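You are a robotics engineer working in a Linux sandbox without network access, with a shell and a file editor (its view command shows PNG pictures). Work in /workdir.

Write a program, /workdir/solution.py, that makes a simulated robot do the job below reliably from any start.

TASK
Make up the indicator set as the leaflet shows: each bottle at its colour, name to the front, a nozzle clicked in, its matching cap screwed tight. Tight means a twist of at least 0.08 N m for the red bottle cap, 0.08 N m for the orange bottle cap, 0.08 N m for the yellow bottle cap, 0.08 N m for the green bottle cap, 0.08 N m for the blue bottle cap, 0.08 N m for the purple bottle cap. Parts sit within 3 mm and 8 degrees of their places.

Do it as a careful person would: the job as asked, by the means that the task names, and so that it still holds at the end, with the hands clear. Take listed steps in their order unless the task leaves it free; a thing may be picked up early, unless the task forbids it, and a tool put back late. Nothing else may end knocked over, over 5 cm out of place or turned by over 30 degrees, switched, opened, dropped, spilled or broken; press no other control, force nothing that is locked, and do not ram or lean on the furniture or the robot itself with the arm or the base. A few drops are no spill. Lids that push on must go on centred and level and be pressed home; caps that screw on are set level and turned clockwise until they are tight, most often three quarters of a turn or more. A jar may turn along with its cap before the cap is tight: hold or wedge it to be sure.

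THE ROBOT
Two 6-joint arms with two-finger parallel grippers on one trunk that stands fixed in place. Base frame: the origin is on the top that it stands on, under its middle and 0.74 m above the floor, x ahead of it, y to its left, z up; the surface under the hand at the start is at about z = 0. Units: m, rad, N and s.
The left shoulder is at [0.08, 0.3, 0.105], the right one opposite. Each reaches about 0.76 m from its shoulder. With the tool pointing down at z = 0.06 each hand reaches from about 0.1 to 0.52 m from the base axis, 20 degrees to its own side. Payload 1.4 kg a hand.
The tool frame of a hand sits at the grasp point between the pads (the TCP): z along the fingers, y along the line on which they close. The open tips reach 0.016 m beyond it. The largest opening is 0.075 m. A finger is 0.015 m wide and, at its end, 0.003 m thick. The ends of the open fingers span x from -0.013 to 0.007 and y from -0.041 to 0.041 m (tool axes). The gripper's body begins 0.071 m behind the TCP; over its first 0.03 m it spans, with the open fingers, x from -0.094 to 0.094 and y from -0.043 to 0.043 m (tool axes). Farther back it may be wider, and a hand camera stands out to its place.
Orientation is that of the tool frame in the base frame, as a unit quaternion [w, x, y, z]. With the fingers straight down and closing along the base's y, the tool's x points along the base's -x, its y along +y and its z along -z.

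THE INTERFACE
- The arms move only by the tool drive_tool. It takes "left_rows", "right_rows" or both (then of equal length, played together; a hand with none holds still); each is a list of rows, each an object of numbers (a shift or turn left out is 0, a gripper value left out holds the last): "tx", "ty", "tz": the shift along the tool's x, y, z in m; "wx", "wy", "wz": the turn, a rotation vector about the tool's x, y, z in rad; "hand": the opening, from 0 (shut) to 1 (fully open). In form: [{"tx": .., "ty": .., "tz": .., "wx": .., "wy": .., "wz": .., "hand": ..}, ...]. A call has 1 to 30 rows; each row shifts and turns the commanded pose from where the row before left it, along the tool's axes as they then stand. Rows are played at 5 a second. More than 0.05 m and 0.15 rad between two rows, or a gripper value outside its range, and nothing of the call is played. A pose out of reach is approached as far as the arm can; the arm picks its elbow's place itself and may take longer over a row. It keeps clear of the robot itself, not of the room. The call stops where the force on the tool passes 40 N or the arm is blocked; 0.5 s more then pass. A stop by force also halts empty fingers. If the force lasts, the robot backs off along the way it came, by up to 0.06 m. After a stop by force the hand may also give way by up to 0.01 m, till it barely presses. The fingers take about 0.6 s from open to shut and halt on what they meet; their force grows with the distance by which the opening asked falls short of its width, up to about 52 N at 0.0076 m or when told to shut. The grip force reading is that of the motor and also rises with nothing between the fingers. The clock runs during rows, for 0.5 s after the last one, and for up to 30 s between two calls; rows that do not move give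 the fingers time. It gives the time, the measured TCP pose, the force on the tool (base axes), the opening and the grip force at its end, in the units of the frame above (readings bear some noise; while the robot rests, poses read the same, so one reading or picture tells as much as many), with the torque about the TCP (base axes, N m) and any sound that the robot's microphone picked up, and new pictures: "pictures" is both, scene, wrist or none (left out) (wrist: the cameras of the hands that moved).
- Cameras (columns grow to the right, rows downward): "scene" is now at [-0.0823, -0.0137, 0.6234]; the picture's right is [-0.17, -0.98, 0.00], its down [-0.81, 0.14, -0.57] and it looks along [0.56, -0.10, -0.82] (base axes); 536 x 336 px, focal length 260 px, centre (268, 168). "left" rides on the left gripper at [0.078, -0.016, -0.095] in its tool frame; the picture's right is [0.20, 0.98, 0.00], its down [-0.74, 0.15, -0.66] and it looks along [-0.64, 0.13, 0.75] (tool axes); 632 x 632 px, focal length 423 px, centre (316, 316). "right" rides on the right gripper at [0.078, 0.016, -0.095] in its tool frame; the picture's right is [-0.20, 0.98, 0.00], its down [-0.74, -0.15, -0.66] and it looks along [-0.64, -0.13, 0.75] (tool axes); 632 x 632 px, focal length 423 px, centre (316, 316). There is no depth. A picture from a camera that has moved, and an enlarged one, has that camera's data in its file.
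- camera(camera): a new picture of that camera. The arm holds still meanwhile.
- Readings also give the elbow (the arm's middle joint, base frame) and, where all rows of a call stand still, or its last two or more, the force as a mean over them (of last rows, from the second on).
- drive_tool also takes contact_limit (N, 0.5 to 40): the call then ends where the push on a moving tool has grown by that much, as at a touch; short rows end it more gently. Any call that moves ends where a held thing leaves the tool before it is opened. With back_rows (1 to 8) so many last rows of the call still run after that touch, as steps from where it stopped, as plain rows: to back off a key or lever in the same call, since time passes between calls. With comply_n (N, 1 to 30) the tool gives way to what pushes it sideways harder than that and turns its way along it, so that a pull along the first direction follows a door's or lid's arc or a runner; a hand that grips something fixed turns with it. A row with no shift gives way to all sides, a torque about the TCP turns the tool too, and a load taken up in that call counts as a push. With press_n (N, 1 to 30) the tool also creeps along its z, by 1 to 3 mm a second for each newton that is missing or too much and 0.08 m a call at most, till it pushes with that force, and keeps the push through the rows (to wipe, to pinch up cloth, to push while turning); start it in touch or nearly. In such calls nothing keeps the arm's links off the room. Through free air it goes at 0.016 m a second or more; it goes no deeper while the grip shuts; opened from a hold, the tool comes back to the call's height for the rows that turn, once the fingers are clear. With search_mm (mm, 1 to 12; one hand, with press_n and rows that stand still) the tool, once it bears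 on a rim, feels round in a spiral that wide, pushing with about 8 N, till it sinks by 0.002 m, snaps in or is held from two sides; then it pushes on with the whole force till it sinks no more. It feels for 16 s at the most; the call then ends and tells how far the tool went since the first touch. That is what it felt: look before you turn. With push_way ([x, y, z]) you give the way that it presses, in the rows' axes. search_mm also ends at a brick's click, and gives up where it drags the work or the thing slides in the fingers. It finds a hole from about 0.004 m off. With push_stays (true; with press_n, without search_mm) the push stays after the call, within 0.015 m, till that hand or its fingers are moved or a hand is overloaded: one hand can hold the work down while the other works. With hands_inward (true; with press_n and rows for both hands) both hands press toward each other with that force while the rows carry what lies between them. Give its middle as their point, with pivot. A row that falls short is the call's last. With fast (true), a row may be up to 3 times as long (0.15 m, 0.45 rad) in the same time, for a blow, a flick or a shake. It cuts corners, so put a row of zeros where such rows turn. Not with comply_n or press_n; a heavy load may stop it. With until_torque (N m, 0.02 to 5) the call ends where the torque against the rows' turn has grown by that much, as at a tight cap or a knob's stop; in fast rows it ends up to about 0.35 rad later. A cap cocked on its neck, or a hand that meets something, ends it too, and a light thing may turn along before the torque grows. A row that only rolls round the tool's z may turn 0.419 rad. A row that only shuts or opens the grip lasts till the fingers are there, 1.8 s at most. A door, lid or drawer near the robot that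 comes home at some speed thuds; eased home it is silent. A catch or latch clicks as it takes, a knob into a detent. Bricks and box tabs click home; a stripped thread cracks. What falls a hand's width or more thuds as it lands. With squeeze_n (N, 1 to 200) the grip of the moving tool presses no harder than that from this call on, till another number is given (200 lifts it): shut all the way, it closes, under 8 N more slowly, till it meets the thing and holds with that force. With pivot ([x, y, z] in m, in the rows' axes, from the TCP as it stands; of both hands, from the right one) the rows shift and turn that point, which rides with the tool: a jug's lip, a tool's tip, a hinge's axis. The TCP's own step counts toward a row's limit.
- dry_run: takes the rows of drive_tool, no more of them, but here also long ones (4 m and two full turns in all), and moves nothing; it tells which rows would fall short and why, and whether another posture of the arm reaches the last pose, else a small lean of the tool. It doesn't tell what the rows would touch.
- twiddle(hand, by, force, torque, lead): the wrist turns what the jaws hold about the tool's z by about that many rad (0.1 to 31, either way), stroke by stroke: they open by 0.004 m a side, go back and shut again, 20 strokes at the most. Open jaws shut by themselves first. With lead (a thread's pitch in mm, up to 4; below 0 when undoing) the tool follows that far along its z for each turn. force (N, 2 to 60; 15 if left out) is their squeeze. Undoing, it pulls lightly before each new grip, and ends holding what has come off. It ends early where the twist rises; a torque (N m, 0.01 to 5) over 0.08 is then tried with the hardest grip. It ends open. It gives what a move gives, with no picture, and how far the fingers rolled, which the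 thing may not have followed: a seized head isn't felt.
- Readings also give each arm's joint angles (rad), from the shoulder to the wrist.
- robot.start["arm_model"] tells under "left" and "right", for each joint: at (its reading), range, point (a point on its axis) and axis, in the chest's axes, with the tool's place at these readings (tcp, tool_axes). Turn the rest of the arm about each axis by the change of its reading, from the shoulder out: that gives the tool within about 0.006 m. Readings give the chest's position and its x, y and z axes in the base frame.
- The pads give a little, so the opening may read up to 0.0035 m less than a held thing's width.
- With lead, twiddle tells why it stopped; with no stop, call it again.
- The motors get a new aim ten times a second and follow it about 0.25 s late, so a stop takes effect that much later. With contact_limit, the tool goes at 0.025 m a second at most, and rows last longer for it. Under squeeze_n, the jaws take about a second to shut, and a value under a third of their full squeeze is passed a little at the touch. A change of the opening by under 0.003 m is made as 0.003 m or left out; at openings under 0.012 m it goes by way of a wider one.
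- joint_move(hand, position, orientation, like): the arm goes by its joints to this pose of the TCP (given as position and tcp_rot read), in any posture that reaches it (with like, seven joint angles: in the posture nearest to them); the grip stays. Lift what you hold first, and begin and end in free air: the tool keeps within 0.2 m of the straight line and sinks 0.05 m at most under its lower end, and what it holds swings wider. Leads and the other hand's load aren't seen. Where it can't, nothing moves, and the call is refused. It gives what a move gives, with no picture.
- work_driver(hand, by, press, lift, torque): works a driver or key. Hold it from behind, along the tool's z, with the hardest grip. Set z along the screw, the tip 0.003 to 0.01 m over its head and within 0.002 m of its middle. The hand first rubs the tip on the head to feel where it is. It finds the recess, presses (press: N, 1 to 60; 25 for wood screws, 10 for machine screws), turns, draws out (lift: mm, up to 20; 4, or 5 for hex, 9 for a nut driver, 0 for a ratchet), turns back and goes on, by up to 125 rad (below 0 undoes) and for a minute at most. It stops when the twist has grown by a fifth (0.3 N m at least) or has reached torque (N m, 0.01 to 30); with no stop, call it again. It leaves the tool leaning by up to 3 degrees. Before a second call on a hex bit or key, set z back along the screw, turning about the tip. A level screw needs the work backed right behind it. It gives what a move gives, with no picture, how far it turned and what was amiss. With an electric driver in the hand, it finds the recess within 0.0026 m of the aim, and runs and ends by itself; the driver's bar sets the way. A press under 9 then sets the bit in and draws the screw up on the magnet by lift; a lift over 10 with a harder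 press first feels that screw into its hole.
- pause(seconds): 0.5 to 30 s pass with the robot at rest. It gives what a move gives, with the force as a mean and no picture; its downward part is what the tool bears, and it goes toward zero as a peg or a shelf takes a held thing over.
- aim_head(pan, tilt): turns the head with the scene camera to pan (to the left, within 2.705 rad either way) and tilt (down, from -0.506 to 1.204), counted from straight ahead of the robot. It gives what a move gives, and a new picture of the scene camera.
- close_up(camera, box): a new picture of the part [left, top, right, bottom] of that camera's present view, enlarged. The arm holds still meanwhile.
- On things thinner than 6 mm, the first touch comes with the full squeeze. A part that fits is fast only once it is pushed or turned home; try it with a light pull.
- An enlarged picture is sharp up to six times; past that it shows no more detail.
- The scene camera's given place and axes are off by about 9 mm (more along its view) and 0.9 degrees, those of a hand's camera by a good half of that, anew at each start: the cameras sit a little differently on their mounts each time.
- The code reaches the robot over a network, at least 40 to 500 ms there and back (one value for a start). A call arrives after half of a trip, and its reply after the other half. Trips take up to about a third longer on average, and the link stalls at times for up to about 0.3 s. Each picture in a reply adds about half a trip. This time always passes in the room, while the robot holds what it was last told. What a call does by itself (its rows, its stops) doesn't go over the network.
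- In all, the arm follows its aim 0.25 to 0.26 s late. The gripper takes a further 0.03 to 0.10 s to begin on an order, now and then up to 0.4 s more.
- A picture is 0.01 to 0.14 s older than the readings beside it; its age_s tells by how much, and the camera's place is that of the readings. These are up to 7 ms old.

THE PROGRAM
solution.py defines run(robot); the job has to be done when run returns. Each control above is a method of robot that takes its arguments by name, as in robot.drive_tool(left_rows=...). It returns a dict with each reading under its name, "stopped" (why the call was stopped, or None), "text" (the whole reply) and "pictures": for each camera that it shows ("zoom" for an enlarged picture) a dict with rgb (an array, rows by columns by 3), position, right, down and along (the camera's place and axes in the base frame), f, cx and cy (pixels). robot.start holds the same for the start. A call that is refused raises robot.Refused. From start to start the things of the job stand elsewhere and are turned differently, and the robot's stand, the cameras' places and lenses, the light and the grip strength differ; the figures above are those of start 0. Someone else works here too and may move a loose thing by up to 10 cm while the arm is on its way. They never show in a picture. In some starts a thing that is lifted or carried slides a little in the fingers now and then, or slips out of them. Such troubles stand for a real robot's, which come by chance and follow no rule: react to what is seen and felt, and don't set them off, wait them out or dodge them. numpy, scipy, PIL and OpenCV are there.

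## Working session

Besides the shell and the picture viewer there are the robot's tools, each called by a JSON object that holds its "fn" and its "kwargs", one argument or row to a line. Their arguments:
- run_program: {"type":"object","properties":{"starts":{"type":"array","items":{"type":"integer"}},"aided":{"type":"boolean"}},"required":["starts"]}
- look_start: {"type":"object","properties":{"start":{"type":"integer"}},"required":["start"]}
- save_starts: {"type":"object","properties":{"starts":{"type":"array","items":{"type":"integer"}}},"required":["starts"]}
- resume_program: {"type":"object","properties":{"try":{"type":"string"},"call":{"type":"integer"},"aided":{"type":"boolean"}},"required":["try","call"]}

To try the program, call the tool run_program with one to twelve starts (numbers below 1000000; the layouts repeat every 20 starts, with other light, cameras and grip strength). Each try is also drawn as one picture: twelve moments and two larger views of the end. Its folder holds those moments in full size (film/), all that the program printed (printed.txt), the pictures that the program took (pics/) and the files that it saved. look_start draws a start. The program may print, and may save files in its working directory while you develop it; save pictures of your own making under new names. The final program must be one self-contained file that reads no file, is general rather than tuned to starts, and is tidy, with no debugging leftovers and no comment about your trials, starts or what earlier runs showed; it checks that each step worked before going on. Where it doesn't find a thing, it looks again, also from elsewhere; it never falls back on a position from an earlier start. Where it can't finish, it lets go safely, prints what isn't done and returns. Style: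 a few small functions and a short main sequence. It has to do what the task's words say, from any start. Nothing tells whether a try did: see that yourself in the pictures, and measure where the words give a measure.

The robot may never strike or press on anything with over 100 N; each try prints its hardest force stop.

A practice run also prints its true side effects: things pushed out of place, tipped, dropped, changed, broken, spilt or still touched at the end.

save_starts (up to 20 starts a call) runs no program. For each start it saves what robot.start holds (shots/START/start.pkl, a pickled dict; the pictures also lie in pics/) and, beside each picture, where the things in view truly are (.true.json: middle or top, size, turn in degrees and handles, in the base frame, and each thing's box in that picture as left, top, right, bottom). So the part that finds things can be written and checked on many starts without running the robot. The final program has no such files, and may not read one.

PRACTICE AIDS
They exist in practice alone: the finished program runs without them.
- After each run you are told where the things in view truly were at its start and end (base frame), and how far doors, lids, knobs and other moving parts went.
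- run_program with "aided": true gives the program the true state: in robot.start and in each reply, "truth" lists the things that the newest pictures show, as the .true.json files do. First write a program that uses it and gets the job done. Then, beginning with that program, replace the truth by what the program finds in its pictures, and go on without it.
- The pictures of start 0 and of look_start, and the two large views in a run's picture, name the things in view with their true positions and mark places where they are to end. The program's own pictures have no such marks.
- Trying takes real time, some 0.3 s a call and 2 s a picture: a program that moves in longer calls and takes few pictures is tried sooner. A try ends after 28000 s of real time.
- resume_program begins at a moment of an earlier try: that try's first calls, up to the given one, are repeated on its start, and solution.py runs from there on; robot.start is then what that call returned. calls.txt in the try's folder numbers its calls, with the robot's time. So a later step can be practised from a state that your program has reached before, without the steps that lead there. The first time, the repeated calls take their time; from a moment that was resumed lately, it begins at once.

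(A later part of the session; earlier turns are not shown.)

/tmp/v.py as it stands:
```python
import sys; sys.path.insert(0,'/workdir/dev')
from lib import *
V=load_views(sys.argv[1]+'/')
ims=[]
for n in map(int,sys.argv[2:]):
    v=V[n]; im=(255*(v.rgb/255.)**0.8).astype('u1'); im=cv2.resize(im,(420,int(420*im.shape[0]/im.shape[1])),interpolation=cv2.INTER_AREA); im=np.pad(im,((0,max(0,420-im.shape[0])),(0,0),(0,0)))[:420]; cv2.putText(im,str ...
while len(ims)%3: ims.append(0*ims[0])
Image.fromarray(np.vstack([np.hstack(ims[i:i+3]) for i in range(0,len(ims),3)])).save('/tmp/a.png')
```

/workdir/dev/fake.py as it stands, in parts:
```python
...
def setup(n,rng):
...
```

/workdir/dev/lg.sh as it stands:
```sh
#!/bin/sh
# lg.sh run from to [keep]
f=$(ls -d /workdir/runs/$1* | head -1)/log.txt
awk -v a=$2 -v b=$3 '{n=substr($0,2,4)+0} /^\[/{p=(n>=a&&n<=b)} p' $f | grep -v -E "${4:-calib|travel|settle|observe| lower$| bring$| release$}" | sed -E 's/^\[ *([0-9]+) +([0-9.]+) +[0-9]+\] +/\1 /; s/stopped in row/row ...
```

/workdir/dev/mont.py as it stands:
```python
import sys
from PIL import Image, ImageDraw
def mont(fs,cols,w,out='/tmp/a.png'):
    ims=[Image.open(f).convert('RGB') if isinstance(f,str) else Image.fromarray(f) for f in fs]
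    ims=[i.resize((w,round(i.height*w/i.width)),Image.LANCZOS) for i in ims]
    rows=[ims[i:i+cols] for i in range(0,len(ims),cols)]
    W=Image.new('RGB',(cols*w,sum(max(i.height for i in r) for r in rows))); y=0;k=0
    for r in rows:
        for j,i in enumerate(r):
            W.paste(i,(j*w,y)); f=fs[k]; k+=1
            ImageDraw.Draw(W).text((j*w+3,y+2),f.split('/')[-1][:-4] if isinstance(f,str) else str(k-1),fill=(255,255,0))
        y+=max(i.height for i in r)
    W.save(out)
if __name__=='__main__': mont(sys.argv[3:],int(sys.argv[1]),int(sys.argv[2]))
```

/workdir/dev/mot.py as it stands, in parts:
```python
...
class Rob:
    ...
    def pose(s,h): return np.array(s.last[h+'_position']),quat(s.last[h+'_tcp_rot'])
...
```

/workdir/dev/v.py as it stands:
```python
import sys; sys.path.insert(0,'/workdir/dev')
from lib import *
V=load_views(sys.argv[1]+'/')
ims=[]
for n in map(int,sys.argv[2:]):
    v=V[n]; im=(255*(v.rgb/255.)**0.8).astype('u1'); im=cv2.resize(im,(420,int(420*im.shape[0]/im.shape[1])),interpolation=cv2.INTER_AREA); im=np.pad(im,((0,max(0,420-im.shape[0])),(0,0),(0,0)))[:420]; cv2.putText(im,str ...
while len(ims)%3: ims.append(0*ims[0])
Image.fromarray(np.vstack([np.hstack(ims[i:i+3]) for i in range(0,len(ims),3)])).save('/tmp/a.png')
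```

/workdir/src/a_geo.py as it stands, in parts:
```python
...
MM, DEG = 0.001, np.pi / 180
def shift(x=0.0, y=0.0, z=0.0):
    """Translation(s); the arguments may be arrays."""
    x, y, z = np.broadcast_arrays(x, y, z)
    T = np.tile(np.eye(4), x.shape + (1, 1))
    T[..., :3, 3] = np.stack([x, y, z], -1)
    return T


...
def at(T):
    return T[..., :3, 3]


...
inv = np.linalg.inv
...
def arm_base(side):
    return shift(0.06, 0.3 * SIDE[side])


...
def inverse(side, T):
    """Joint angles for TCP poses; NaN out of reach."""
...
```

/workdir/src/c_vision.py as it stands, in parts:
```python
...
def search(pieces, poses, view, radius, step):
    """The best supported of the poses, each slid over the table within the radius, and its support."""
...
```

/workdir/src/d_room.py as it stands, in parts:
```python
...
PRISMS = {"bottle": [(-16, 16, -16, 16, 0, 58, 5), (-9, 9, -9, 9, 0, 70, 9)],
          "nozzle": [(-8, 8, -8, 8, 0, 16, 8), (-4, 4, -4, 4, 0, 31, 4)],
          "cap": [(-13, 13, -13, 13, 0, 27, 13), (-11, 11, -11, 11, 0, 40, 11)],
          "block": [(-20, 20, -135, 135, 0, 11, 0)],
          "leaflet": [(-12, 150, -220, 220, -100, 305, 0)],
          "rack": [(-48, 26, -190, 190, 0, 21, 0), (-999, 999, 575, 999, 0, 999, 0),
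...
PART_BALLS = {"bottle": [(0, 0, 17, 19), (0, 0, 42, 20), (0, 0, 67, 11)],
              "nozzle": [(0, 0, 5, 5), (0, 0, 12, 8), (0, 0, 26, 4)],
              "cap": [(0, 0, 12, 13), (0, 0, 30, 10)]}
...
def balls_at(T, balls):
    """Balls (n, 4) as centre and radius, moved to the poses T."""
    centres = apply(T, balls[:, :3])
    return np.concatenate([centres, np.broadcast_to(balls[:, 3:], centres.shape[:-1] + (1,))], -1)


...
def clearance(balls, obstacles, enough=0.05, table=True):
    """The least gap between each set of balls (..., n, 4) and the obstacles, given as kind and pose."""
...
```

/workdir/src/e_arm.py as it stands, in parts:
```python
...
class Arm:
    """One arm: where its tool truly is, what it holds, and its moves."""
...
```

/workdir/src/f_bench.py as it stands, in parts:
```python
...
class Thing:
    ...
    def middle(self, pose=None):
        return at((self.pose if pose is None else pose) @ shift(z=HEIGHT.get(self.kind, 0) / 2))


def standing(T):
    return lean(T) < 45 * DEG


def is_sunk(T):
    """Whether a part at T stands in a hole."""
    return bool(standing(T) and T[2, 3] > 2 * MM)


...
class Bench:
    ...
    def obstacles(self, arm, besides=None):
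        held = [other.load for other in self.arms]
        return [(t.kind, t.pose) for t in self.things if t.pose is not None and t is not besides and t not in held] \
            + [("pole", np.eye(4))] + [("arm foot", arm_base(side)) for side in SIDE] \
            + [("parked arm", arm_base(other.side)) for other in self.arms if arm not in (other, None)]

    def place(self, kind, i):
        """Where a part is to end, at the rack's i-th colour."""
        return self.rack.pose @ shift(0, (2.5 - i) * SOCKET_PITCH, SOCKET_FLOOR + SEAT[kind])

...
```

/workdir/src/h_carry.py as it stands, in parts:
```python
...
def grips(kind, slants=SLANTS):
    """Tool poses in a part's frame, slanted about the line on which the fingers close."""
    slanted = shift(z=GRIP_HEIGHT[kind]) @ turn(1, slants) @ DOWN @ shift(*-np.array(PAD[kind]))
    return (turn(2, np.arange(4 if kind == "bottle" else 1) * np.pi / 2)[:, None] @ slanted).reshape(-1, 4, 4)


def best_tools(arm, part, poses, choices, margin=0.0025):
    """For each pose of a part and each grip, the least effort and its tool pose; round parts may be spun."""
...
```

```bash
cd /workdir && W=230 sh dev/lg.sh 025_start39 290 320 "NOTHING" | grep -v "FAIL" | sed -n '1,14p;34,70p'; python3 dev/v.py 025_start39 211 292 302 304 306 310
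```

```text
290 SNAP fit_nozzle0
290 fit_nozzle 1
290 set_in nozzle
290 plan nozzle (337.0,116.7,7.5 h-31 l90.0) [0. 0. 0. 0.] left cost 8.14 (344.2,112.4,19.7 h149 l160.0) spot (212.2,256.6,7.5 h60 l90.0) cpu 2.5
290 pick nozzle
291 travel left 1 [-33.   6. 109.  45.   0.  -4.] [-1.4 -4.3 1.8 | 0.2 0.3 -0.0] cpu 0.0
292 observe cpu 1.7 nozzle 1.3 LOST []
293 settle 1 [-2.4 -6.0 1.7 | 0.2 0.3 0.9] -> [0.2 0.6 -0.2 | 0.4 -0.0 0.3]
294 left {'cl': 4} tool (345.8,114.6,18.5 h148 l159.6) w29.6 F [-0.7, 0.4, -0.8] g 0.1 stop: row 15 TOUCH {}
297 settle 3 [2.2 0.7 -2.6 | -0.2 -0.4 -0.1] -> [0.3 0.0 1.5 | 0.1 0.1 0.0]
298 left {'squeeze_n': 35} tool (343.6,112.9,21.4 h148 l160.1) w0.0 F [0.2, -0.1, 0.3] g 18.1 
298 recover
300 fit_nozzle 5
301 travel left 1 [-38.  -3. 105.  70.  -5. -39.] [1.6 -1.8 2.6 | -0.6 -0.3 -0.5] cpu 0.0
313 left {'cl': 8} tool (373.9,46.0,25.9 h24 l170.3) w38.6 F [-0.2, 0.5, 0.7] g 0.1 
316 settle 3 [-1.0 0.2 5.0 | -0.2 -0.4 -0.1] -> [-0.2 -0.5 -1.2 | 0.2 0.0 -0.2]
317 left {'squeeze_n': 35} tool (374.6,44.9,19.9 h24 l170.0) w13.9 F [0.1, 0.7, -0.2] g 33.6 
317 recover
320 travel left 2 [ 0. -6. 92. 83.  0.  0.] [1.5 -1.5 2.7 | -0.5 -0.4 0.1] cpu 0.0
320 END
```

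View /tmp/a.png

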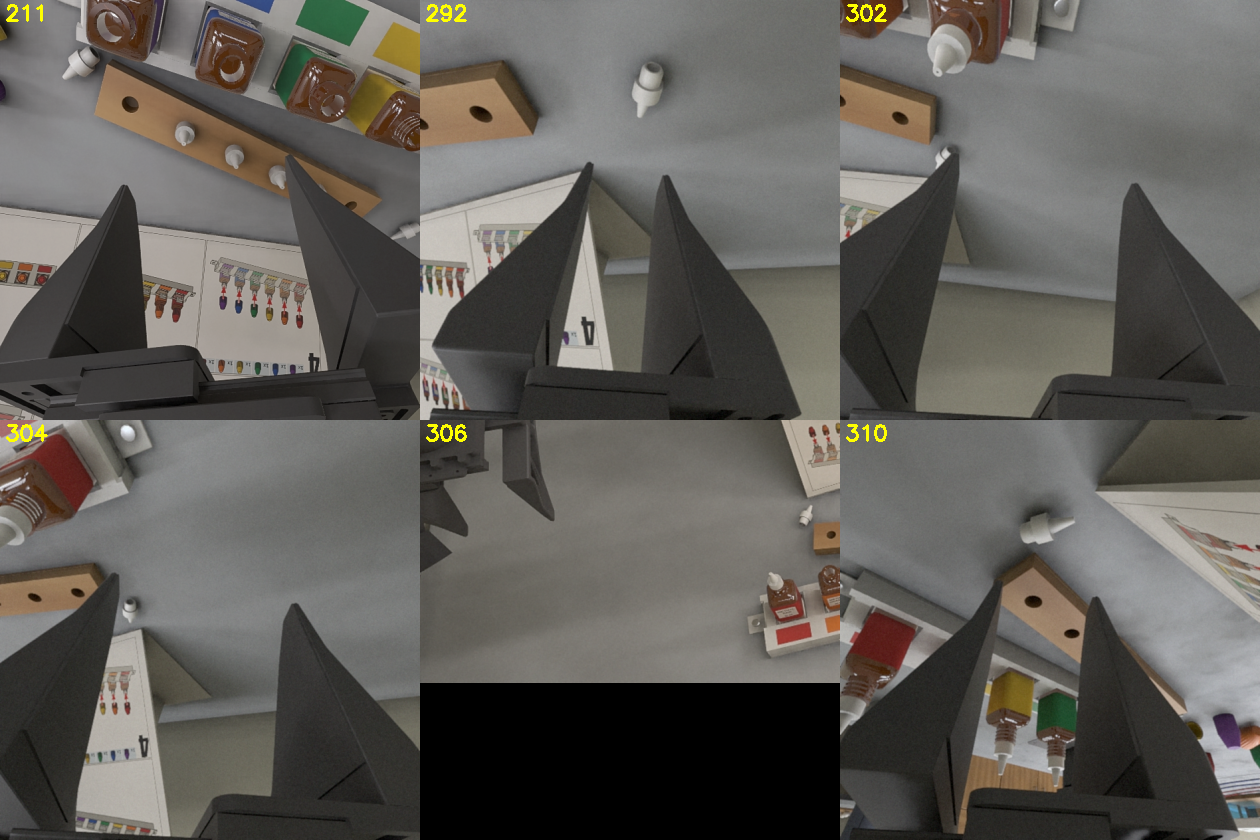

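```bash
cd /workdir && grep -n "FAIL draw_clear\|FAIL pick" runs/025_start22/log.txt | head -4 | cut -c1-120; a=$(grep -m1 " draw_clear\|FAIL pick" runs/025_start22/log.txt | cut -c2-5); W=200 sh dev/lg.sh 025_start22 $((a-4)) $((a+14)) "calib|FAIL (set_in|fit_noz)|SNAP"; grep -E "observe.*block" runs/025_start22/log.txt | sed -E 's/^\[ *([0-9]+).*block ([^;]*?)[; ].*/\1:\2/' | cut -c1-40 | tr '\n' ' '
```

```text
305:[ 262  525.9   802]     FAIL draw_clear the nozzle lies otherwise than it seemed
389:[ 323  646.0  1013]     FAIL draw_clear the fingers have met something on their way to the nozzle
400:[ 326  650.4  1023]     FAIL draw_clear the nozzle cannot be gripped where it is
410:[ 327  650.4  1031]     FAIL draw_clear the nozzle cannot be gripped where it is
255 settle 2 [-3.0 2.2 0.7 | 0.2 0.1 -0.2] -> [-0.8 -0.1 0.2 | 0.0 0.0 -0.3]
256 left {'cl': 5} tool (291.9,24.1,104.8 h-166 l178.4) w13.7 F [0.2, 0.5, 0.5] g 31.4 stop: row 7 TOUCH {}
257 left {'search_mm': 4, 'press_n': 25} tool (290.3,24.4,98.7 h-165 l177.1) w13.7 F [0.3, -0.5, 2.6] g 31.8 stop: row 2 it sank and bears again, or is held from two  {'went': [-0.0006, 0.0009, -0.005
257 release
259 fit_nozzle 2
259 set_in nozzle
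259 plan nozzle (352.5,-178.6,7.5 h146 l90.0) [0. 0. 0. 0.] left cost inf (345.5,-174.0,19.7 h-34 l160.0) spot None cpu 3.1
259 draw_clear nozzle
260 travel left 1 [ 0. -6. 92. 83.  0.  0.] [2.4 0.8 3.4 | 0.3 -0.2 0.1] cpu 0.0
261 travel right 2 [ 28.  17.  96.  69.  -0. -17.] [-0.8 -3.9 0.4 | 0.1 -0.1 -0.2] cpu 0.1
262 observe cpu 1.5 block 6.5; purple cap 0.1; nozzle 7.4 LOST []
262 FAIL draw_clear the nozzle lies otherwise than it seemed
262 recover
263 fit_nozzle 3
263 set_in nozzle
263 plan nozzle (376.6,-7.4,8.0 h172 l0.0) [0. 0. 0. 0.] right cost 1.52 (374.8,-8.8,33.6 h-143 l170.0) spot None cpu 0.1
263 pick nozzle
265 travel right 2 [43. 36. 64. 71.  1.  6.] [-0.9 1.5 0.2 | -0.1 -0.1 0.1] cpu 0.0
266 observe cpu 1.9 block 0.3; nozzle 1.6; nozzle 1.2; nozzle 0.9 LOST []
266 settle 0 [-0.2 1.8 -2.0 | -0.1 0.0 0.7] -> [-0.2 1.8 -2.0 | -0.1 0.0 0.7]
267 right {'cl': 8} tool (375.5,-7.6,36.1 h-143 l169.6) w31.0 F [-0.3, -0.3, -0.1] g 0.0 
272 settle 5 [0.8 2.1 2.5 | 0.2 -0.3 0.4] -> [0.4 1.9 0.9 | 0.3 0.1 0.1]
273 right {'squeeze_n': 35} tool (376.4,-9.4,34.6 h-144 l169.9) w13.7 F [-1.6, -0.5, 2.4] g 34.0 
7:NEW (374.8,-31.1,0.0 h172 l0.0) 8:2.6 68:9.9 215:8.8 217:0.7 220:2.1 243:5.9 262:6.5 266:0.3 284:7.1 301:1.6 321:0.0 332:0.0 333:0.0 
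```

```bash
cd /workdir && W=200 sh dev/lg.sh 025_start22 317 335 "calib|FAIL (set_in|fit_noz)|SNAP" | head -30; grep -E "calib" runs/025_start22/log.txt | cut -c1-170 | sed -n '1,16p;30,36p'; python3 dev/v.py 025_start22 217 262 321
```

```text
317 check_bottles
318 travel right 1 [ 0. -6. 92. 83.  0.  0.] [3.1 0.8 0.1 | 0.0 0.2 -0.1] cpu 0.0
319 rise yellow bottle 1.7 [-0.0 0.0 1.7 | 0.3 -0.4 -0.8] score 1.00 shown 1.00
319 fit_nozzle 2
319 set_in nozzle
319 plan nozzle (348.1,-185.5,7.5 h146 l90.0) [0. 0. 0. 0.] left cost inf (341.2,-180.9,19.7 h-34 l160.0) spot None cpu 3.5
319 draw_clear nozzle
320 travel right 1 [25. 16. 97. 68. -0. -5.] [0.7 -1.4 6.8 | 0.1 -0.7 -0.2] cpu 0.1
321 observe cpu 1.4 block 0.0; purple cap 1.4; nozzle 0.6 LOST []
322 settle 1 [-0.2 -2.1 6.9 | 0.1 -0.7 -0.9] -> [-1.5 -1.4 -0.3 | -0.1 0.0 -0.1]
323 right {'cl': 8} tool (334.3,-175.9,26.1 h-149 l179.8) w38.5 F [-0.1, -0.4, 0.1] g 0.1 stop: row 12 TOUCH {}
323 FAIL draw_clear the fingers have met something on their way to the nozzle
323 recover
324 check_bottles
325 travel right 1 [ 0. -6. 92. 83.  0.  0.] [2.9 1.4 3.6 | 0.4 -0.4 0.5] cpu 0.0
326 rise yellow bottle 1.9 [0.0 0.0 1.9 | 0.2 -0.5 -0.7] score 0.98 shown 1.00
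326 fit_nozzle 2
326 set_in nozzle
326 plan nozzle (348.6,-185.3,7.5 h147 l90.0) [0. 0. 0. 0.] left cost inf (341.6,-180.7,19.7 h-33 l160.0) spot None cpu 2.7
326 draw_clear nozzle
326 FAIL draw_clear the nozzle cannot be gripped where it is
326 recover
326 check_bottles
327 rise yellow bottle 1.7 [-0.0 0.0 1.7 | 0.2 -0.4 -0.6] score 0.97 shown 1.00
327 fit_nozzle 2
327 set_in nozzle
327 plan nozzle (348.6,-185.3,7.5 h147 l90.0) [0. 0. 0. 0.] left cost inf (341.6,-180.7,19.7 h-33 l160.0) spot None cpu 2.4
327 draw_clear nozzle
327 FAIL draw_clear the nozzle cannot be gripped where it is
327 recover
[  14   28.1    52]   calib right 1 jump [11.0 3.1 3.4 | 0.9 -1.7 0.1] resid [-0.0 -0.0 -0.0 | 0.0 -0.0 0.0] sd [1.1  0.94 0.67 0.3  0.38 0.1 ]
[  16   32.1    58]   calib right 2 jump [0.1 0.1 0.1 | -0.3 0.2 -0.1] resid [-0.0 0.2 0.0 | -0.1 0.0 -0.0] sd [0.79 0.77 0.44 0.23 0.33 0.12]
[  18   36.3    63]   calib right 3 jump [0.5 0.4 0.6 | -0.1 0.4 0.1] resid [0.6 -0.0 0.3 | 0.0 0.3 0.1] sd [0.94 1.15 0.75 0.56 0.54 0.12]
[  20   41.7    68]   calib right 4 jump [0.0 -0.6 -0.1 | 0.0 -0.3 -0.1] resid [-0.2 -0.3 0.0 | 0.0 -0.2 -0.1] sd [0.54 0.61 0.75 0.22 0.31 0.2 ]
[  22   45.5    74]   calib right 5 jump [1.0 -0.1 -0.7 | 0.4 0.4 0.0] resid [0.7 -0.1 -0.5 | 0.3 0.3 0.0] sd [0.28 1.73 0.55 0.88 0.17 0.06]
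[  24   48.7    79]   calib right 6 jump [-0.1 -0.5 0.0 | 0.3 -0.0 0.0] resid [-0.2 -0.4 -0.0 | 0.2 -0.0 0.0] sd [0.53 0.5  0.5  0.24 0.28 0.11]
[  26   52.5    84]   calib right 7 jump [0.0 0.0 -0.2 | 0.1 0.1 -0.0] resid [0.0 0.0 -0.1 | 0.1 0.0 -0.0] sd [0.36 0.59 0.5  0.3  0.21 0.08]
[  29   58.6    91]   calib left 1 jump [18.8 1.7 1.1 | 2.5 -0.9 -2.3] resid [0.3 -0.1 0.3 | 0.1 0.1 0.0] sd [1.36 1.19 1.48 0.39 0.57 0.12]
[  31   62.8    98]   calib left 2 jump [1.1 -0.6 1.2 | -0.4 -0.0 0.1] resid [-0.2 -0.1 0.1 | -0.1 -0.2 0.1] sd [0.49 2.13 0.9  0.87 0.27 0.17]
[  33   67.3   103]   calib left 3 jump [-2.9 1.3 -0.3 | -0.8 -0.7 -0.0] resid [-0.8 0.5 0.0 | -0.3 -0.4 0.0] sd [1.59 0.61 1.   0.27 0.9  0.1 ]
[  35   72.4   108]   calib left 4 jump [-0.1 0.5 1.4 | 0.3 0.3 -0.0] resid [0.1 0.4 1.2 | 0.3 0.3 0.0] sd [0.61 1.13 1.36 0.48 0.38 0.35]
[  37   77.0   113]   calib left 5 jump [0.1 -0.5 0.7 | 0.4 0.8 0.1] resid [0.3 -0.7 0.6 | 0.4 0.6 0.1] sd [0.78 0.91 0.57 0.38 0.43 0.19]
[  39   80.5   118]   calib left 6 jump [-0.4 -0.4 0.6 | 0.1 0.2 0.1] resid [-0.2 -0.3 0.4 | 0.1 0.2 0.1] sd [0.61 0.62 0.58 0.29 0.34 0.12]
[  41   85.2   123]   calib left 7 jump [-0.0 0.1 0.2 | 0.3 -0.0 0.1] resid [-0.0 0.0 0.1 | 0.2 -0.0 0.1] sd [0.46 0.43 0.34 0.2  0.24 0.07]
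[  70  135.7   200]     calib left 8 jump [1.5 -0.9 0.8 | -0.1 -0.1 0.2] resid [-0.1 -0.4 0.3 | -0.1 -0.1 0.2] sd [0.81 0.72 1.15 0.29 0.31 0.21]
[  79  152.6   224]     calib left 9 jump [-0.1 0.1 0.5 | 0.1 0.1 0.1] resid [-0.1 0.0 0.4 | 0.1 0.1 0.1] sd [0.5  0.42 0.32 0.23 0.31 0.08]
[ 215  427.6   622]    calib right 14 jump [0.0 0.1 -0.1 | -0.0 -0.0 -0.0] resid [0.0 0.1 -0.1 | -0.0 -0.0 -0.0] sd [0.58 0.61 0.85 0.27 0.32 0.13]
[ 231  460.9   680]     calib left 17 jump [-0.2 -0.3 -0.3 | 0.1 0.0 0.0] resid [-0.2 -0.3 -0.3 | 0.1 0.0 0.0] sd [0.71 0.6  0.66 0.24 0.31 0.09]
[ 251  498.8   750]     calib left 18 jump [-0.8 -0.4 0.2 | 0.0 0.2 -0.1] resid [-0.7 -0.4 0.1 | 0.0 0.1 -0.1] sd [0.75 0.69 0.71 0.29 0.32 0.14]
[ 276  550.0   842]     calib right 15 jump [0.3 -0.2 -0.2 | -0.1 -0.1 -0.1] resid [0.2 -0.1 -0.2 | -0.1 -0.1 -0.1] sd [0.66 0.54 0.65 0.22 0.31 0.08]
[ 293  582.5   898]     calib right 16 jump [0.1 0.0 -0.1 | -0.1 -0.0 0.1] resid [0.1 0.0 -0.1 | -0.1 -0.0 0.1] sd [0.7  0.55 0.37 0.2  0.3  0.07]
[ 307  612.5   951]     calib right 17 jump [-0.2 0.2 -0.1 | -0.0 0.0 -0.0] resid [-0.1 0.2 -0.1 | -0.0 0.0 -0.0] sd [0.76 0.69 0.62 0.27 0.31 0.12]
[ 353  703.2  1116]      calib right 18 jump [-0.0 -0.0 -0.1 | -0.1 0.0 0.1] resid [-0.0 -0.0 -0.1 | -0.0 0.0 0.1] sd [0.56 0.53 0.8  0.32 0.29 0.21]
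```

View /tmp/a.png

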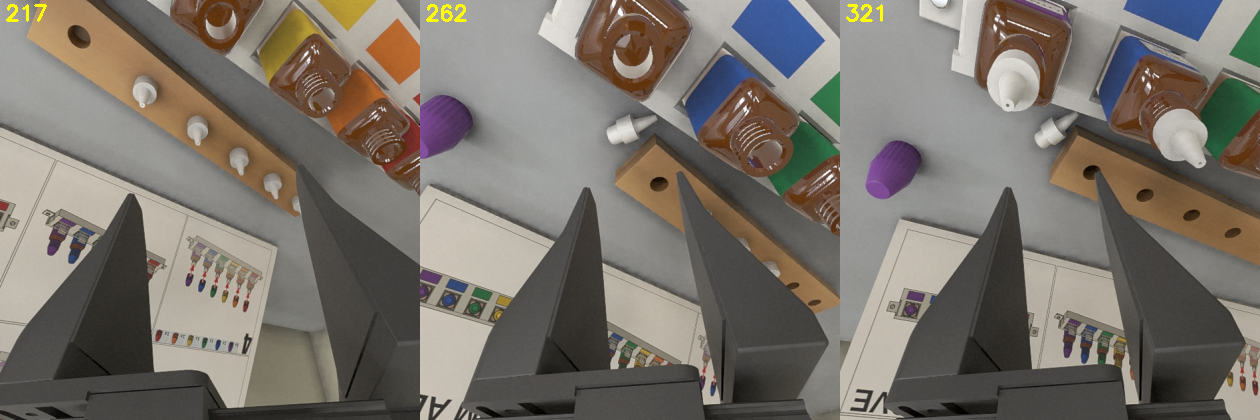

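```bash
cd /workdir && cat > /tmp/t.py <<'EOF'
import sys; sys.argv=['x']; __name__='f'
exec(open('/workdir/dev/fake.py').read())
PRISMS['block']=[(-20, 20, -135, 135, 0, 16, 0)]
def best(b,p):
    out=0
    for m in (0.001,0.003,0.005,0.0075):
        if any(np.isfinite(best_tools(a,p,p.pose[None],grips(p.kind),m)[0].min()) for a in b.arms): out=m
    return out*1e3
for n in range(20):
    fk,b=setup(n,np.random.default_rng(n))
    for p in b.nozzles+b.caps:
        if is_sunk(p.pose): continue
        balls=balls_at(p.pose,np.array(PART_BALLS[p.kind])*MM)[None]
        gaps=sorted((round(clearance(balls,[(k,T)],0.1,table=False)[0]*1e3),k) for k,T in b.obstacles(None,p))[:3]
        a=best(b,p); keep=[(x,x.pose) for x in b.things]
        for i,x in enumerate(b.bottles): x.pose=b.place('bottle',i)
        c=best(b,p)
        for i,x in enumerate(b.nozzles):
            if x is not p: x.pose=b.place('nozzle',i)
        d=best(b,p)
        s=np.sign(at(inv(b.block.pose)@p.pose)[1]); b.block.pose=b.block.pose@shift(y=-0.035*s)
        e=best(b,p)
        for x,T in keep: x.pose=T
        if min(a,c,d)<5: print(n,p,'lying' if not standing(p.pose) else '',(p.middle()*1e3).round()[:2],gaps,'start',a,'racked',c,'nozzled',d,'block moved',e)
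EOF
python3 /tmp/t.py
```

```text
0 yellow cap  [ 140. -320.] [(19, 'arm foot'), (27, 'rack'), (99, 'arm foot')] start 3.0 racked 3.0 nozzled 3.0 block moved 3.0
2 nozzle lying [ 329. -169.] [(-1, 'block'), (13, 'rack'), (60, 'nozzle')] start 0.0 racked 0.0 nozzled 0.0 block moved 5.0
4 nozzle lying [399.  97.] [(15, 'block'), (45, 'leaflet'), (74, 'nozzle')] start 3.0 racked 1.0 nozzled 1.0 block moved 5.0
4 nozzle lying [ 396. -218.] [(9, 'block'), (50, 'leaflet'), (57, 'cap')] start 1.0 racked 1.0 nozzled 1.0 block moved 5.0
5 nozzle lying [ 410. -168.] [(2, 'block'), (32, 'leaflet'), (62, 'nozzle')] start 0.0 racked 0.0 nozzled 0.0 block moved 5.0
10 nozzle lying [377.  81.] [(5, 'block'), (51, 'leaflet'), (59, 'bottle')] start 0.0 racked 0.0 nozzled 0.0 block moved 5.0
10 yellow cap  [ 164. -237.] [(0, 'rack'), (43, 'arm foot'), (99, 'arm foot')] start 0.0 racked 0.0 nozzled 0.0 block moved 0.0
19 nozzle lying [ 276. -242.] [(3, 'block'), (12, 'rack'), (33, 'cap')] start 0.0 racked 0.0 nozzled 0.0 block moved 5.0
```

```bash
cd /workdir && cat > dev/body.py <<'EOF'
import sys; sys.path.insert(0,'/workdir/dev')
from lib import *
import re
for d in sys.argv[1:]:
    d=glob.glob('/workdir/runs/'+d)[0]
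    st,rs=pickle.load(open(d+'/replies.pkl','rb'))
    for k,(n,c,a,r) in enumerate(rs):
        m=re.search(r"(left|right) hand out of reach.*",r['text'])
        if m:
            s=m.group(1); T=shift(*r[s+'_position']); T[:3,:3]=Rotation.from_quat(np.roll(r[s+'_tcp_rot'],-1)).as_matrix(); q=inverse(s,T)
            arm=Arm(None,s); w=r[s+'_gripper_width']
            print(d[-7:],n,s[0],(at(T)*1e3).round(),(q/DEG).round(),'w%.0f'%(w*1e3),'own %.0f'%(arm.gaps(q[None],w,[])[0]*1e3),'foot %.0f'%(clearance(arm.balls(q[None],w),[('arm foot',arm_base(s))],table=False)[0]*1e3),'pole %.0f'%(clearance(arm.balls(q[None],w),[('pole',np.eye(4))],table=False)[0]*1e3),a,m.group(0)[58:170])
EOF
python3 dev/body.py 025_start36 025_start30 025_start22 025_start39
```

```text
start36 202 l [131. 223.  77.] [-71. -24. 136.  75.  -6.  32.] w48 own 15 foot 21 pole 50 {'contact_limit': 8} row 8 (row 8: the arm would meet the robot's body; short by 0.003 m and 0.0 rad)
start36 382 r [ 180. -260.   98.] [ 18. -32. 133.  70.   1.   4.] w14 own 10 foot 15 pole 50 {'search_mm': 4, 'press_n': 25, 'push_way': [0.1638, 0.0104, 0.9864]}  row 2 (row 2: the arm would meet the robot's body; short by 0.0 m and 0.0 rad)
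start36 776 r [ 180. -202.  153.] [ 29. -12. 111.  88.  -2.  29.] w40 own 50 foot 50 pole 50 {}  row 4 (row 4: joint 4 at its end (1 is at the shoulder); short by 0.004 m and 0.0 rad)
start36 897 r [ 179. -259.   88.] [ 19. -32. 135.  68.   2.   6.] w41 own 8 foot 7 pole 50 {}  row 1 (row 1: the arm would meet the robot's body; short by 0.003 m and 0.035 rad)
start30 413 r [ 151. -411.   28.] [-70. -30. 149.  62.  -1.  99.] w30 own 13 foot 9 pole 50 {'contact_limit': 4}  row 12 (row 12: the arm would meet the robot's body; short by 0.005 m and 0.0 rad)
start30 586 r [ 140. -216.   20.] [ 59. -26. 149.  58.  -3. -51.] w40 own 6 foot -3 pole 50 {'contact_limit': 4}  row 14 (row 14: the arm would meet the robot's body; short by 0.005 m and 0.0 rad)
start30 753 r [ 139. -216.   63.] [ 66. -37. 143.  74.  -2. -89.] w41 own 2 foot 15 pole 50 {'contact_limit': 4}  row 5 (row 5: the arm would meet the robot's body; short by 0.005 m and 0.0 rad)
start30 759 r [ 140. -215.   60.] [ 22. -36. 144.  72.  -2.  78.] w41 own 4 foot 10 pole 50 {'contact_limit': 4}  row 6 (row 6: the arm would meet the robot's body; short by 0.004 m and 0.0 rad)
start30 766 r [ 144. -215.   62.] [ 35. -38. 143.  73. -22. -88.] w41 own 7 foot 14 pole 50 {'contact_limit': 4}  row 5 (row 5: the arm would meet the robot's body; short by 0.004 m and 0.0 rad)
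start30 767 r [ 144. -215.  131.] [ 35. -36. 127.  88. -22. -88.] w41 own 34 foot 39 pole 50 {}  row 7 (row 7: joint 4 at its end (1 is at the shoulder); short by 0.004 m and 0.0 rad)
start30 773 r [ 141. -214.   21.] [ 59. -26. 148.  58.  -2. -49.] w41 own 7 foot -2 pole 50 {'contact_limit': 4}  row 13 (row 13: the arm would meet the robot's body; short by 0.003 m and 0.0 rad)
start30 823 r [ 133. -220.   63.] [ 52. -34. 141.  77.  18.  95.] w41 own 3 foot 12 pole 50 {'contact_limit': 4}  row 5 (row 5: the arm would meet the robot's body; short by 0.005 m and 0.0 rad)
start22 518 r [281. -94. 154.] [39. 19. 77. 88. -2. 24.] w40 own 50 foot 50 pole 50 {}  row 4 (row 4: joint 4 at its end (1 is at the shoulder); short by 0.005 m and 0.0 rad)
```

```bash
cd /workdir && for r in 025_start36 025_start30; do echo == $r; grep -B4 -E "FAIL (pick|draw_clear|bring|lower|feel_in|take_hold|release|put_down|screw_cap the right|rack_bottle the (left|right))" runs/$r/log.txt | grep -v -E "calib|^--|FAIL (set_in|fit_noz)" | sed -E 's/^\[ *([0-9]+) +([0-9.]+) +[0-9]+\] +/\1 /; s/call drive_tool //; s/stopped in row.*the force on the tool changed.*/TOUCH/' | cut -c1-175; done | head -110
```

```text
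== 025_start36
121 pick green bottle
122 travel right 1 [ 0. -6. 92. 83.  0.  0.] [1.7 2.6 1.3 | -0.3 -0.3 0.4] cpu 0.0
123 travel left 2 [-39. -31. 131.  80.  -1. -26.] [-4.3 -1.2 4.2 | -0.6 0.2 -0.1] cpu 0.1
124 observe cpu 1.4 green bottle 2.0 LOST []
124 FAIL pick the green bottle lies otherwise than it seemed
200 travel left 1 [-71. -24. 129.  82.  -7.  32.] [-0.0 -0.7 -0.2 | -0.0 0.3 0.4] cpu 0.0
201 observe cpu 2.4 green bottle 1.3 LOST []
201 settle 0 [1.3 -0.4 0.0 | -0.0 0.3 0.7] -> [1.3 -0.4 0.0 | -0.0 0.3 0.7]
202 left {'contact_limit': 8} tool (139.5,223.0,77.4 h78 l170.2) w47.5 F [-0.3, -0.1, 0.9] g 0.0 stop:  {}
202 FAIL pick the left arm has come too near to the robot's body
202 FAIL rack_bottle the left arm has come too near to the robot's body
379 right {'contact_limit': 5} tool (189.9,-262.4,115.4 h-165 l170.0) w13.8 F [0.4, 0.1, 0.6] g 36.5 stop:  {}
380 settle 1 [-1.4 -0.3 3.0 | 0.0 -0.0 -0.1] -> [-0.4 -0.3 0.0 | 0.2 -0.1 -0.1]
381 right {'contact_limit': 5} tool (190.3,-262.6,105.8 h-165 l169.8) w13.8 F [-0.5, -0.8, 0.5] g 36.7 stop: TOUCH
382 right {'search_mm': 4, 'press_n': 25} tool (190.9,-262.7,99.2 h-165 l169.7) w13.5 F [-1.6, 0.3, 12.4] g 36.3 stop:  {'the right tool went since the first touch': [0.0002, 
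382 FAIL feel_in the right arm has come too near to the robot's body
585 travel right 2 [-55. -29. 147.  60. -29.  96.] [9.0 -5.4 12.8 | -3.0 -2.6 0.4] cpu 0.1
586 observe cpu 2.3 green cap 4.6; purple cap 1.8 LOST []
587 settle 1 [10.6 -9.5 13.4 | -2.8 -2.9 0.9] -> [8.4 -9.3 12.4 | -2.4 -3.0 0.2]
588 right {'contact_limit': 4} tool (263.0,-365.2,96.4 h34 l147.2) w40.3 F [-0.1, 1.4, 3.6] g 0.0 stop: TOUCH
588 FAIL pick the fingers have met something on their way to the green cap
589 plan blue cap (241.7,-429.8,12.5 h-170 l90.0) [0. 0. 0. 0.] right cost 5.40 (223.8,-433.0,19.9 h-170 l145.0) spot (190.0,-390.0,2.0 h60 l15.0) cpu 2.1
589 pick blue cap
591 travel right 2 [-55. -28. 138.  54. -30. -60.] [1.5 -3.0 1.3 | -0.4 -0.2 -0.0] cpu 0.1
592 observe cpu 1.6 green cap 1.8; purple cap 3.4 LOST ['blue cap']
592 FAIL pick the blue cap is not where it was
703 plan blue cap (191.4,-451.1,0.0 h-90 l0.0) [0. 0. 0. 0.] right cost 0.64 (190.3,-450.0,21.9 h135 l170.0) spot None cpu 0.1
703 pick blue cap
705 travel right 2 [-50. -17. 128.  60.   1.  -4.] [3.7 -2.2 3.1 | -0.3 -0.7 -0.1] cpu 0.1
706 observe cpu 1.3  LOST ['blue cap']
706 FAIL pick the blue cap is not where it was
821 plan purple bottle (147.6,-428.0,-0.0 h-104 l0.0) [ 1.7 -0.3  0.   0. ] right cost 0.65 (143.7,-427.0,49.0 h166 l180.0) spot None cpu 0.1
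821 pick purple bottle
822 travel right 1 [-48. -21. 125.  76.   1. -33.] [2.1 0.7 0.3 | -0.1 -0.0 -0.5] cpu 0.0
823 observe cpu 1.1 purple cap 0.0 LOST []
823 FAIL pick the purple bottle is not where it was
892 settle 2 [-0.4 -0.0 -3.5 | -0.1 0.2 -1.6] -> [0.1 0.2 0.0 | 0.1 0.2 0.1]
893 right {'squeeze_n': 30} tool (190.5,-261.5,92.8 h-165 l170.3) w24.3 F [0.9, -1.0, 0.4] g 29.8 stop:  {}
894 right {'until_torque': 0.2, 'press_n': 3} tool (192.6,-260.1,91.4 h91 l170.1) w24.3 F [-1.7, 0.1, 4.1] g 29.0 stop:  {}
894 stroke 15 (np.int64(14), False) [0.3 0.2 -1.5 | 0.1 -0.5 1.3]
897 FAIL screw_cap the right arm has come too near to the robot's body
== 025_start30
293 travel right 2 [-63. -10. 136.  72. -26.  49.] [0.7 -1.0 1.6 | -0.3 -0.0 0.6] cpu 0.0
294 observe cpu 1.5 yellow cap 1.9; nozzle 1.5 LOST []
295 settle 1 [0.5 -2.0 1.6 | -0.3 0.0 1.4] -> [0.1 -0.4 0.2 | 0.4 -0.1 0.2]
296 right {'contact_limit': 4} tool (218.5,-361.5,28.8 h59 l149.8) w29.6 F [0.0, -0.7, 0.0] g 0.0 stop: TOUCH
296 FAIL pick the fingers have met something on their way to the nozzle
382 plan nozzle (194.5,-417.3,0.0 h30 l0.0) [0. 0. 0. 0.] right cost 0.39 (193.9,-415.1,25.6 h105 l170.0) spot None cpu 0.1
382 pick nozzle
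384 travel right 2 [-46. -24. 131.  64.   4.  25.] [2.0 -3.2 3.5 | -0.8 -0.3 0.3] cpu 0.1
385 observe cpu 2.1 purple cap 0.5; blue cap NEW (187.1,-483.7,12.5 h115 l90.0); nozzle 18.1 LOST []
385 FAIL pick the nozzle lies otherwise than it seemed
411 travel right 2 [-69. -32. 138.  75.  -1. 100.] [-2.4 1.9 -0.2 | 0.1 0.2 0.2] cpu 0.0
412 observe cpu 1.5 blue cap 2.1; nozzle 1.8; red cap NEW (156.0,-532.3,0.0 h0 l0.0) LOST []
412 settle 0 [-1.2 1.2 -0.2 | 0.1 0.3 -0.5] -> [-1.2 1.2 -0.2 | 0.1 0.3 -0.5]
413 right {'contact_limit': 4} tool (164.2,-420.9,27.4 h7 l179.7) w29.6 F [-0.1, -0.1, 0.7] g 0.0 stop:  {}
413 FAIL pick the right arm has come too near to the robot's body
431 plan nozzle (354.3,-388.4,7.5 h180 l90.0) [0. 0. 0. 0.] right cost 5.17 (333.2,-388.4,17.5 h180 l140.0) spot (340.0,-330.0,2.0 h-90 l15.0) cpu 2.2
431 pick nozzle
432 travel right 1 [-25. -24. 140.  27. -17. -24.] [1.8 -0.2 3.1 | 0.1 -0.0 0.3] cpu 0.0
433 observe cpu 1.4 orange cap 0.6; green cap 2.5 LOST []
433 FAIL pick the nozzle is not where it was
438 plan nozzle (354.9,-389.5,7.5 h180 l90.0) [0. 0. 0. 0.] right cost 6.37 (333.7,-389.4,17.5 h180 l140.0) spot (340.0,-330.0,2.0 h-90 l15.0) cpu 2.1
438 pick nozzle
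439 travel right 1 [-25. -24. 140.  26. -17. -24.] [-1.2 -2.3 0.1 | 0.1 0.2 -0.7] cpu 0.0
440 observe cpu 1.7 orange cap 0.9; green cap 0.6 LOST []
440 FAIL pick the nozzle is not where it was
448 settle 1 [-3.1 -3.0 -1.8 | -0.0 0.0 -0.7] -> [-0.3 -0.4 -0.2 | -0.2 -0.1 -0.2]
449 right {'contact_limit': 4} tool (341.6,-387.8,17.8 h-180 l179.9) w30.7 F [1.2, 0.4, 1.4] g 0.1 stop: TOUCH
452 settle 3 [0.6 0.2 -4.5 | -0.1 -0.0 0.1] -> [0.5 0.8 -0.0 | 0.2 0.1 0.1]
453 right {'squeeze_n': 35} tool (341.7,-387.4,22.2 h-180 l179.8) w0.0 F [-0.2, 0.4, -0.5] g 0.0 stop:  {}
453 FAIL pick the grip on the nozzle has missed
584 observe cpu 1.7 yellow cap 2.6 LOST []
585 settle 1 [0.9 -6.4 2.3 | -0.5 0.4 -1.1] -> [-0.8 0.1 0.5 | 0.3 -0.2 0.3]
586 right {'contact_limit': 4} tool (156.7,-223.0,22.0 h-74 l179.6) w39.8 F [-0.7, 0.7, 0.0] g 0.0 stop:  {}
586 FAIL pick the right arm has come too near to the robot's body
586 FAIL screw_cap the right arm has come too near to the robot's body
751 observe cpu 0.2 yellow cap 1.0 LOST []
752 settle 1 [3.4 0.5 1.6 | 0.1 -0.4 -0.7] -> [1.3 0.2 0.6 | 0.4 -0.1 0.0]
753 right {'contact_limit': 4} tool (156.7,-223.9,65.3 h-30 l179.7) w40.8 F [-0.1, 0.4, 0.5] g 0.1 stop:  {}
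753 FAIL pick the right arm has come too near to the robot's body
753 FAIL screw_cap the right arm has come too near to the robot's body
758 observe cpu 0.4 yellow cap 1.3 LOST []
758 settle 0 [2.3 1.6 1.2 | 0.1 -0.0 -0.4] -> [2.3 1.6 1.2 | 0.1 -0.0 -0.4]
759 right {'contact_limit': 4} tool (159.8,-221.6,58.8 h119 l179.7) w40.8 F [-0.1, -0.9, 0.4] g 0.1 stop:  {}
759 FAIL pick the right arm has come too near to the robot's body
759 FAIL screw_cap the right arm has come too near to the robot's body
764 observe cpu 0.2 yellow cap 1.4 LOST []
765 settle 1 [4.3 -4.1 0.5 | -0.2 -0.2 -0.1] -> [0.9 -1.2 0.1 | -0.0 -0.2 0.2]
766 right {'contact_limit': 4} tool (160.1,-225.1,62.9 h-60 l160.1) w40.8 F [0.7, 0.1, 1.3] g 0.1 stop:  {}
766 FAIL pick the right arm has come too near to the robot's body
766 FAIL screw_cap the right arm has come too near to the robot's body
771 observe cpu 0.6 yellow cap 0.5 LOST []
772 settle 1 [3.7 -1.6 1.4 | -0.6 -0.1 -0.5] -> [0.1 -0.6 -0.0 | -0.2 0.0 0.2]
773 right {'contact_limit': 4} tool (157.4,-221.9,23.2 h-76 l179.7) w40.8 F [-0.3, -0.2, 0.7] g 0.1 stop:  {}
773 FAIL pick the right arm has come too near to the robot's body
773 FAIL screw_cap the right arm has come too near to the robot's body
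776 plan nozzle (321.5,-482.3,7.5 h175 l90.0) [0. 0. 0. 0.] right cost 5.07 (300.5,-480.5,17.5 h175 l140.0) spot (190.0,-450.0,2.0 h-120 l15.0) cpu 1.8
776 pick nozzle
778 travel right 2 [-48. -16. 134.  31. -28. -40.] [2.0 1.2 1.3 | 0.1 -0.1 0.2] cpu 0.0
779 observe cpu 0.3  LOST []
779 FAIL pick the nozzle is not where it was
821 observe cpu 0.2 yellow cap 1.5; purple cap 0.0 LOST []
822 settle 1 [0.9 3.6 2.5 | 0.5 0.2 -0.1] -> [-0.5 0.9 -0.5 | 0.2 -0.1 0.1]
823 right {'contact_limit': 4} tool (153.9,-222.0,63.3 h133 l160.0) w40.8 F [0.6, -0.1, 0.6] g 0.0 stop:  {}
823 FAIL pick the right arm has come too near to the robot's body
823 FAIL screw_cap the right arm has come too near to the robot's body
```

```bash
cd /workdir && ls -t dev/exp*.py | head -3; grep -l dry_run dev/*.py; cat dev/exp12.py | head -50; cat dev/selfc6.py; ls runs/*/dry*.pkl
```

```text
dev/exp13.py
dev/exp11.py
dev/exp12.py
dev/exp1.py
dev/exp11.py

def experiment(robot):
    bench = Bench(robot)
    get_ready(bench)
    rng = np.random.default_rng(2); out = []
    for arm in bench.arms[::-1]:
      done = 0
      for _ in range(20000):
        if done >= 11: break
        T = shift(rng.uniform(0.1, 0.5), rng.uniform(-0.55, 0.55), 0.1) @ turn(2, rng.uniform(-np.pi, np.pi)) @ turn(1, rng.choice([-1, 1]) * rng.uniform(45, 85) * DEG) @ DOWN
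        q = arm.joints_for(T)
        if joint_room(q) < 0.05: continue
        b = arm.balls(q, 0.014); T = shift(z=-(b[:, 2] - b[:, 3]).min()) @ T
        qs = arm.joints_for(shift(z=np.array([-0.01, 0.03, 0.07])) @ T)
        if joint_room(qs).min() < 0.05 or clearance(arm.balls(qs, 0.014), bench.obstacles(arm), 0.1, False).min() < 0.03: continue
        if (T[2, 0] < 0) and done % 4: continue
        try:
            arm.travel(qs[2], 0.014)
            arm.slide(shift(z=0.045) @ T, 0.05)
            r = arm.slide(shift(z=-0.012) @ T, 0.012, contact_limit=3)
            b = arm.balls(arm.q, 0.014); i = (b[:, 2] - b[:, 3]).argmin()
            L('low', arm.side, P(arm.tool), (arm.q / DEG).round(), i, '%.1f' % ((b[i, 2] - b[i, 3]) * 1e3), 'leant' in r['text'], 'stop' if r['stopped'] else '')
            out.append((arm.side, true_frames(arm.side, arm.joints, arm.errors), 'leant' in r['text'], bool(r['stopped'])))
            arm.slide(shift(z=0.07) @ T, 0.05); done += 1
        except Failure as e: L('x', e)
    _pk.dump(out, open('low.pkl', 'wb'))
__name__='x'
exec(open('/workdir/dev/selfc4.py').read())
q=np.vstack([Bq,Oq]); o=np.r_[Bo,Oo]; isb=np.arange(len(q))<len(Bq)
sh,el,wr,hand,tool=arm_frames('right',q)
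keep=clearance(np.concatenate([balls_at(tool,hand_balls('right',0.04)),link_balls(sh,el,wr)],-2),[('pole',np.eye(4))],0.1,False)>0
q,o,isb,sh,tool=q[keep],o[keep],isb[keep],sh[keep],tool[keep]
Tb=inv(arm_base('right'))@tool; Ts=inv(sh)@tool
h0=hand_balls('right',0); dh=hand_balls('right',1)-h0
def G(p,parts=False):
    b=p*MM; hb=h0+dh*(o[:,None,None]+b[0]); r=hb[...,3].copy(); r[:,-1]+=b[9]; r[:,2*len(FINGER_BALLS):-1]+=b[10]
    base=apply(Tb,hb[...,:3]); up=apply(Ts,hb[...,:3])
    plate=np.linalg.norm(np.maximum(abs(base)-b[1:4],0),axis=-1)-b[8]
    ua=np.sqrt(up[...,0]**2+np.maximum(abs(up[...,1])-abs(b[4]),0)**2+np.minimum(up[...,2],0)**2)-b[5]
    s=np.linalg.norm(up-[b[11],0,b[7]],axis=-1)-b[6]
    g=np.stack([g-r for g in (plate,ua,s)],1)
    return g if parts else g.min((1,2))
for fix in ([],[10,11,7,4],[9,10,11,7,4]):
  p0=np.array([20,40,105,40,8,25,45,0,8,0,0,0.]); p0[fix]=0; free=[i for i in range(12) if i not in fix]
  def full(x): p=p0.copy(); p[free]=x; return p
  def res(x):
    g=G(full(x))/MM; return np.where(isb,g,np.minimum(g,0))
  r=least_squares(res,p0[free],loss='soft_l1',f_scale=2,max_nfev=40); p=full(r.x)
  g=G(p)/MM; print('rms',g[isb].std().round(1),np.percentile(g[isb],[0,1,10,50,90,99,100]).round(1),'ok viol',np.sort(g[~isb])[:5].round(1),p.round())
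runs/019_start21/dry.pkl
runs/022_start21/dry.pkl
```

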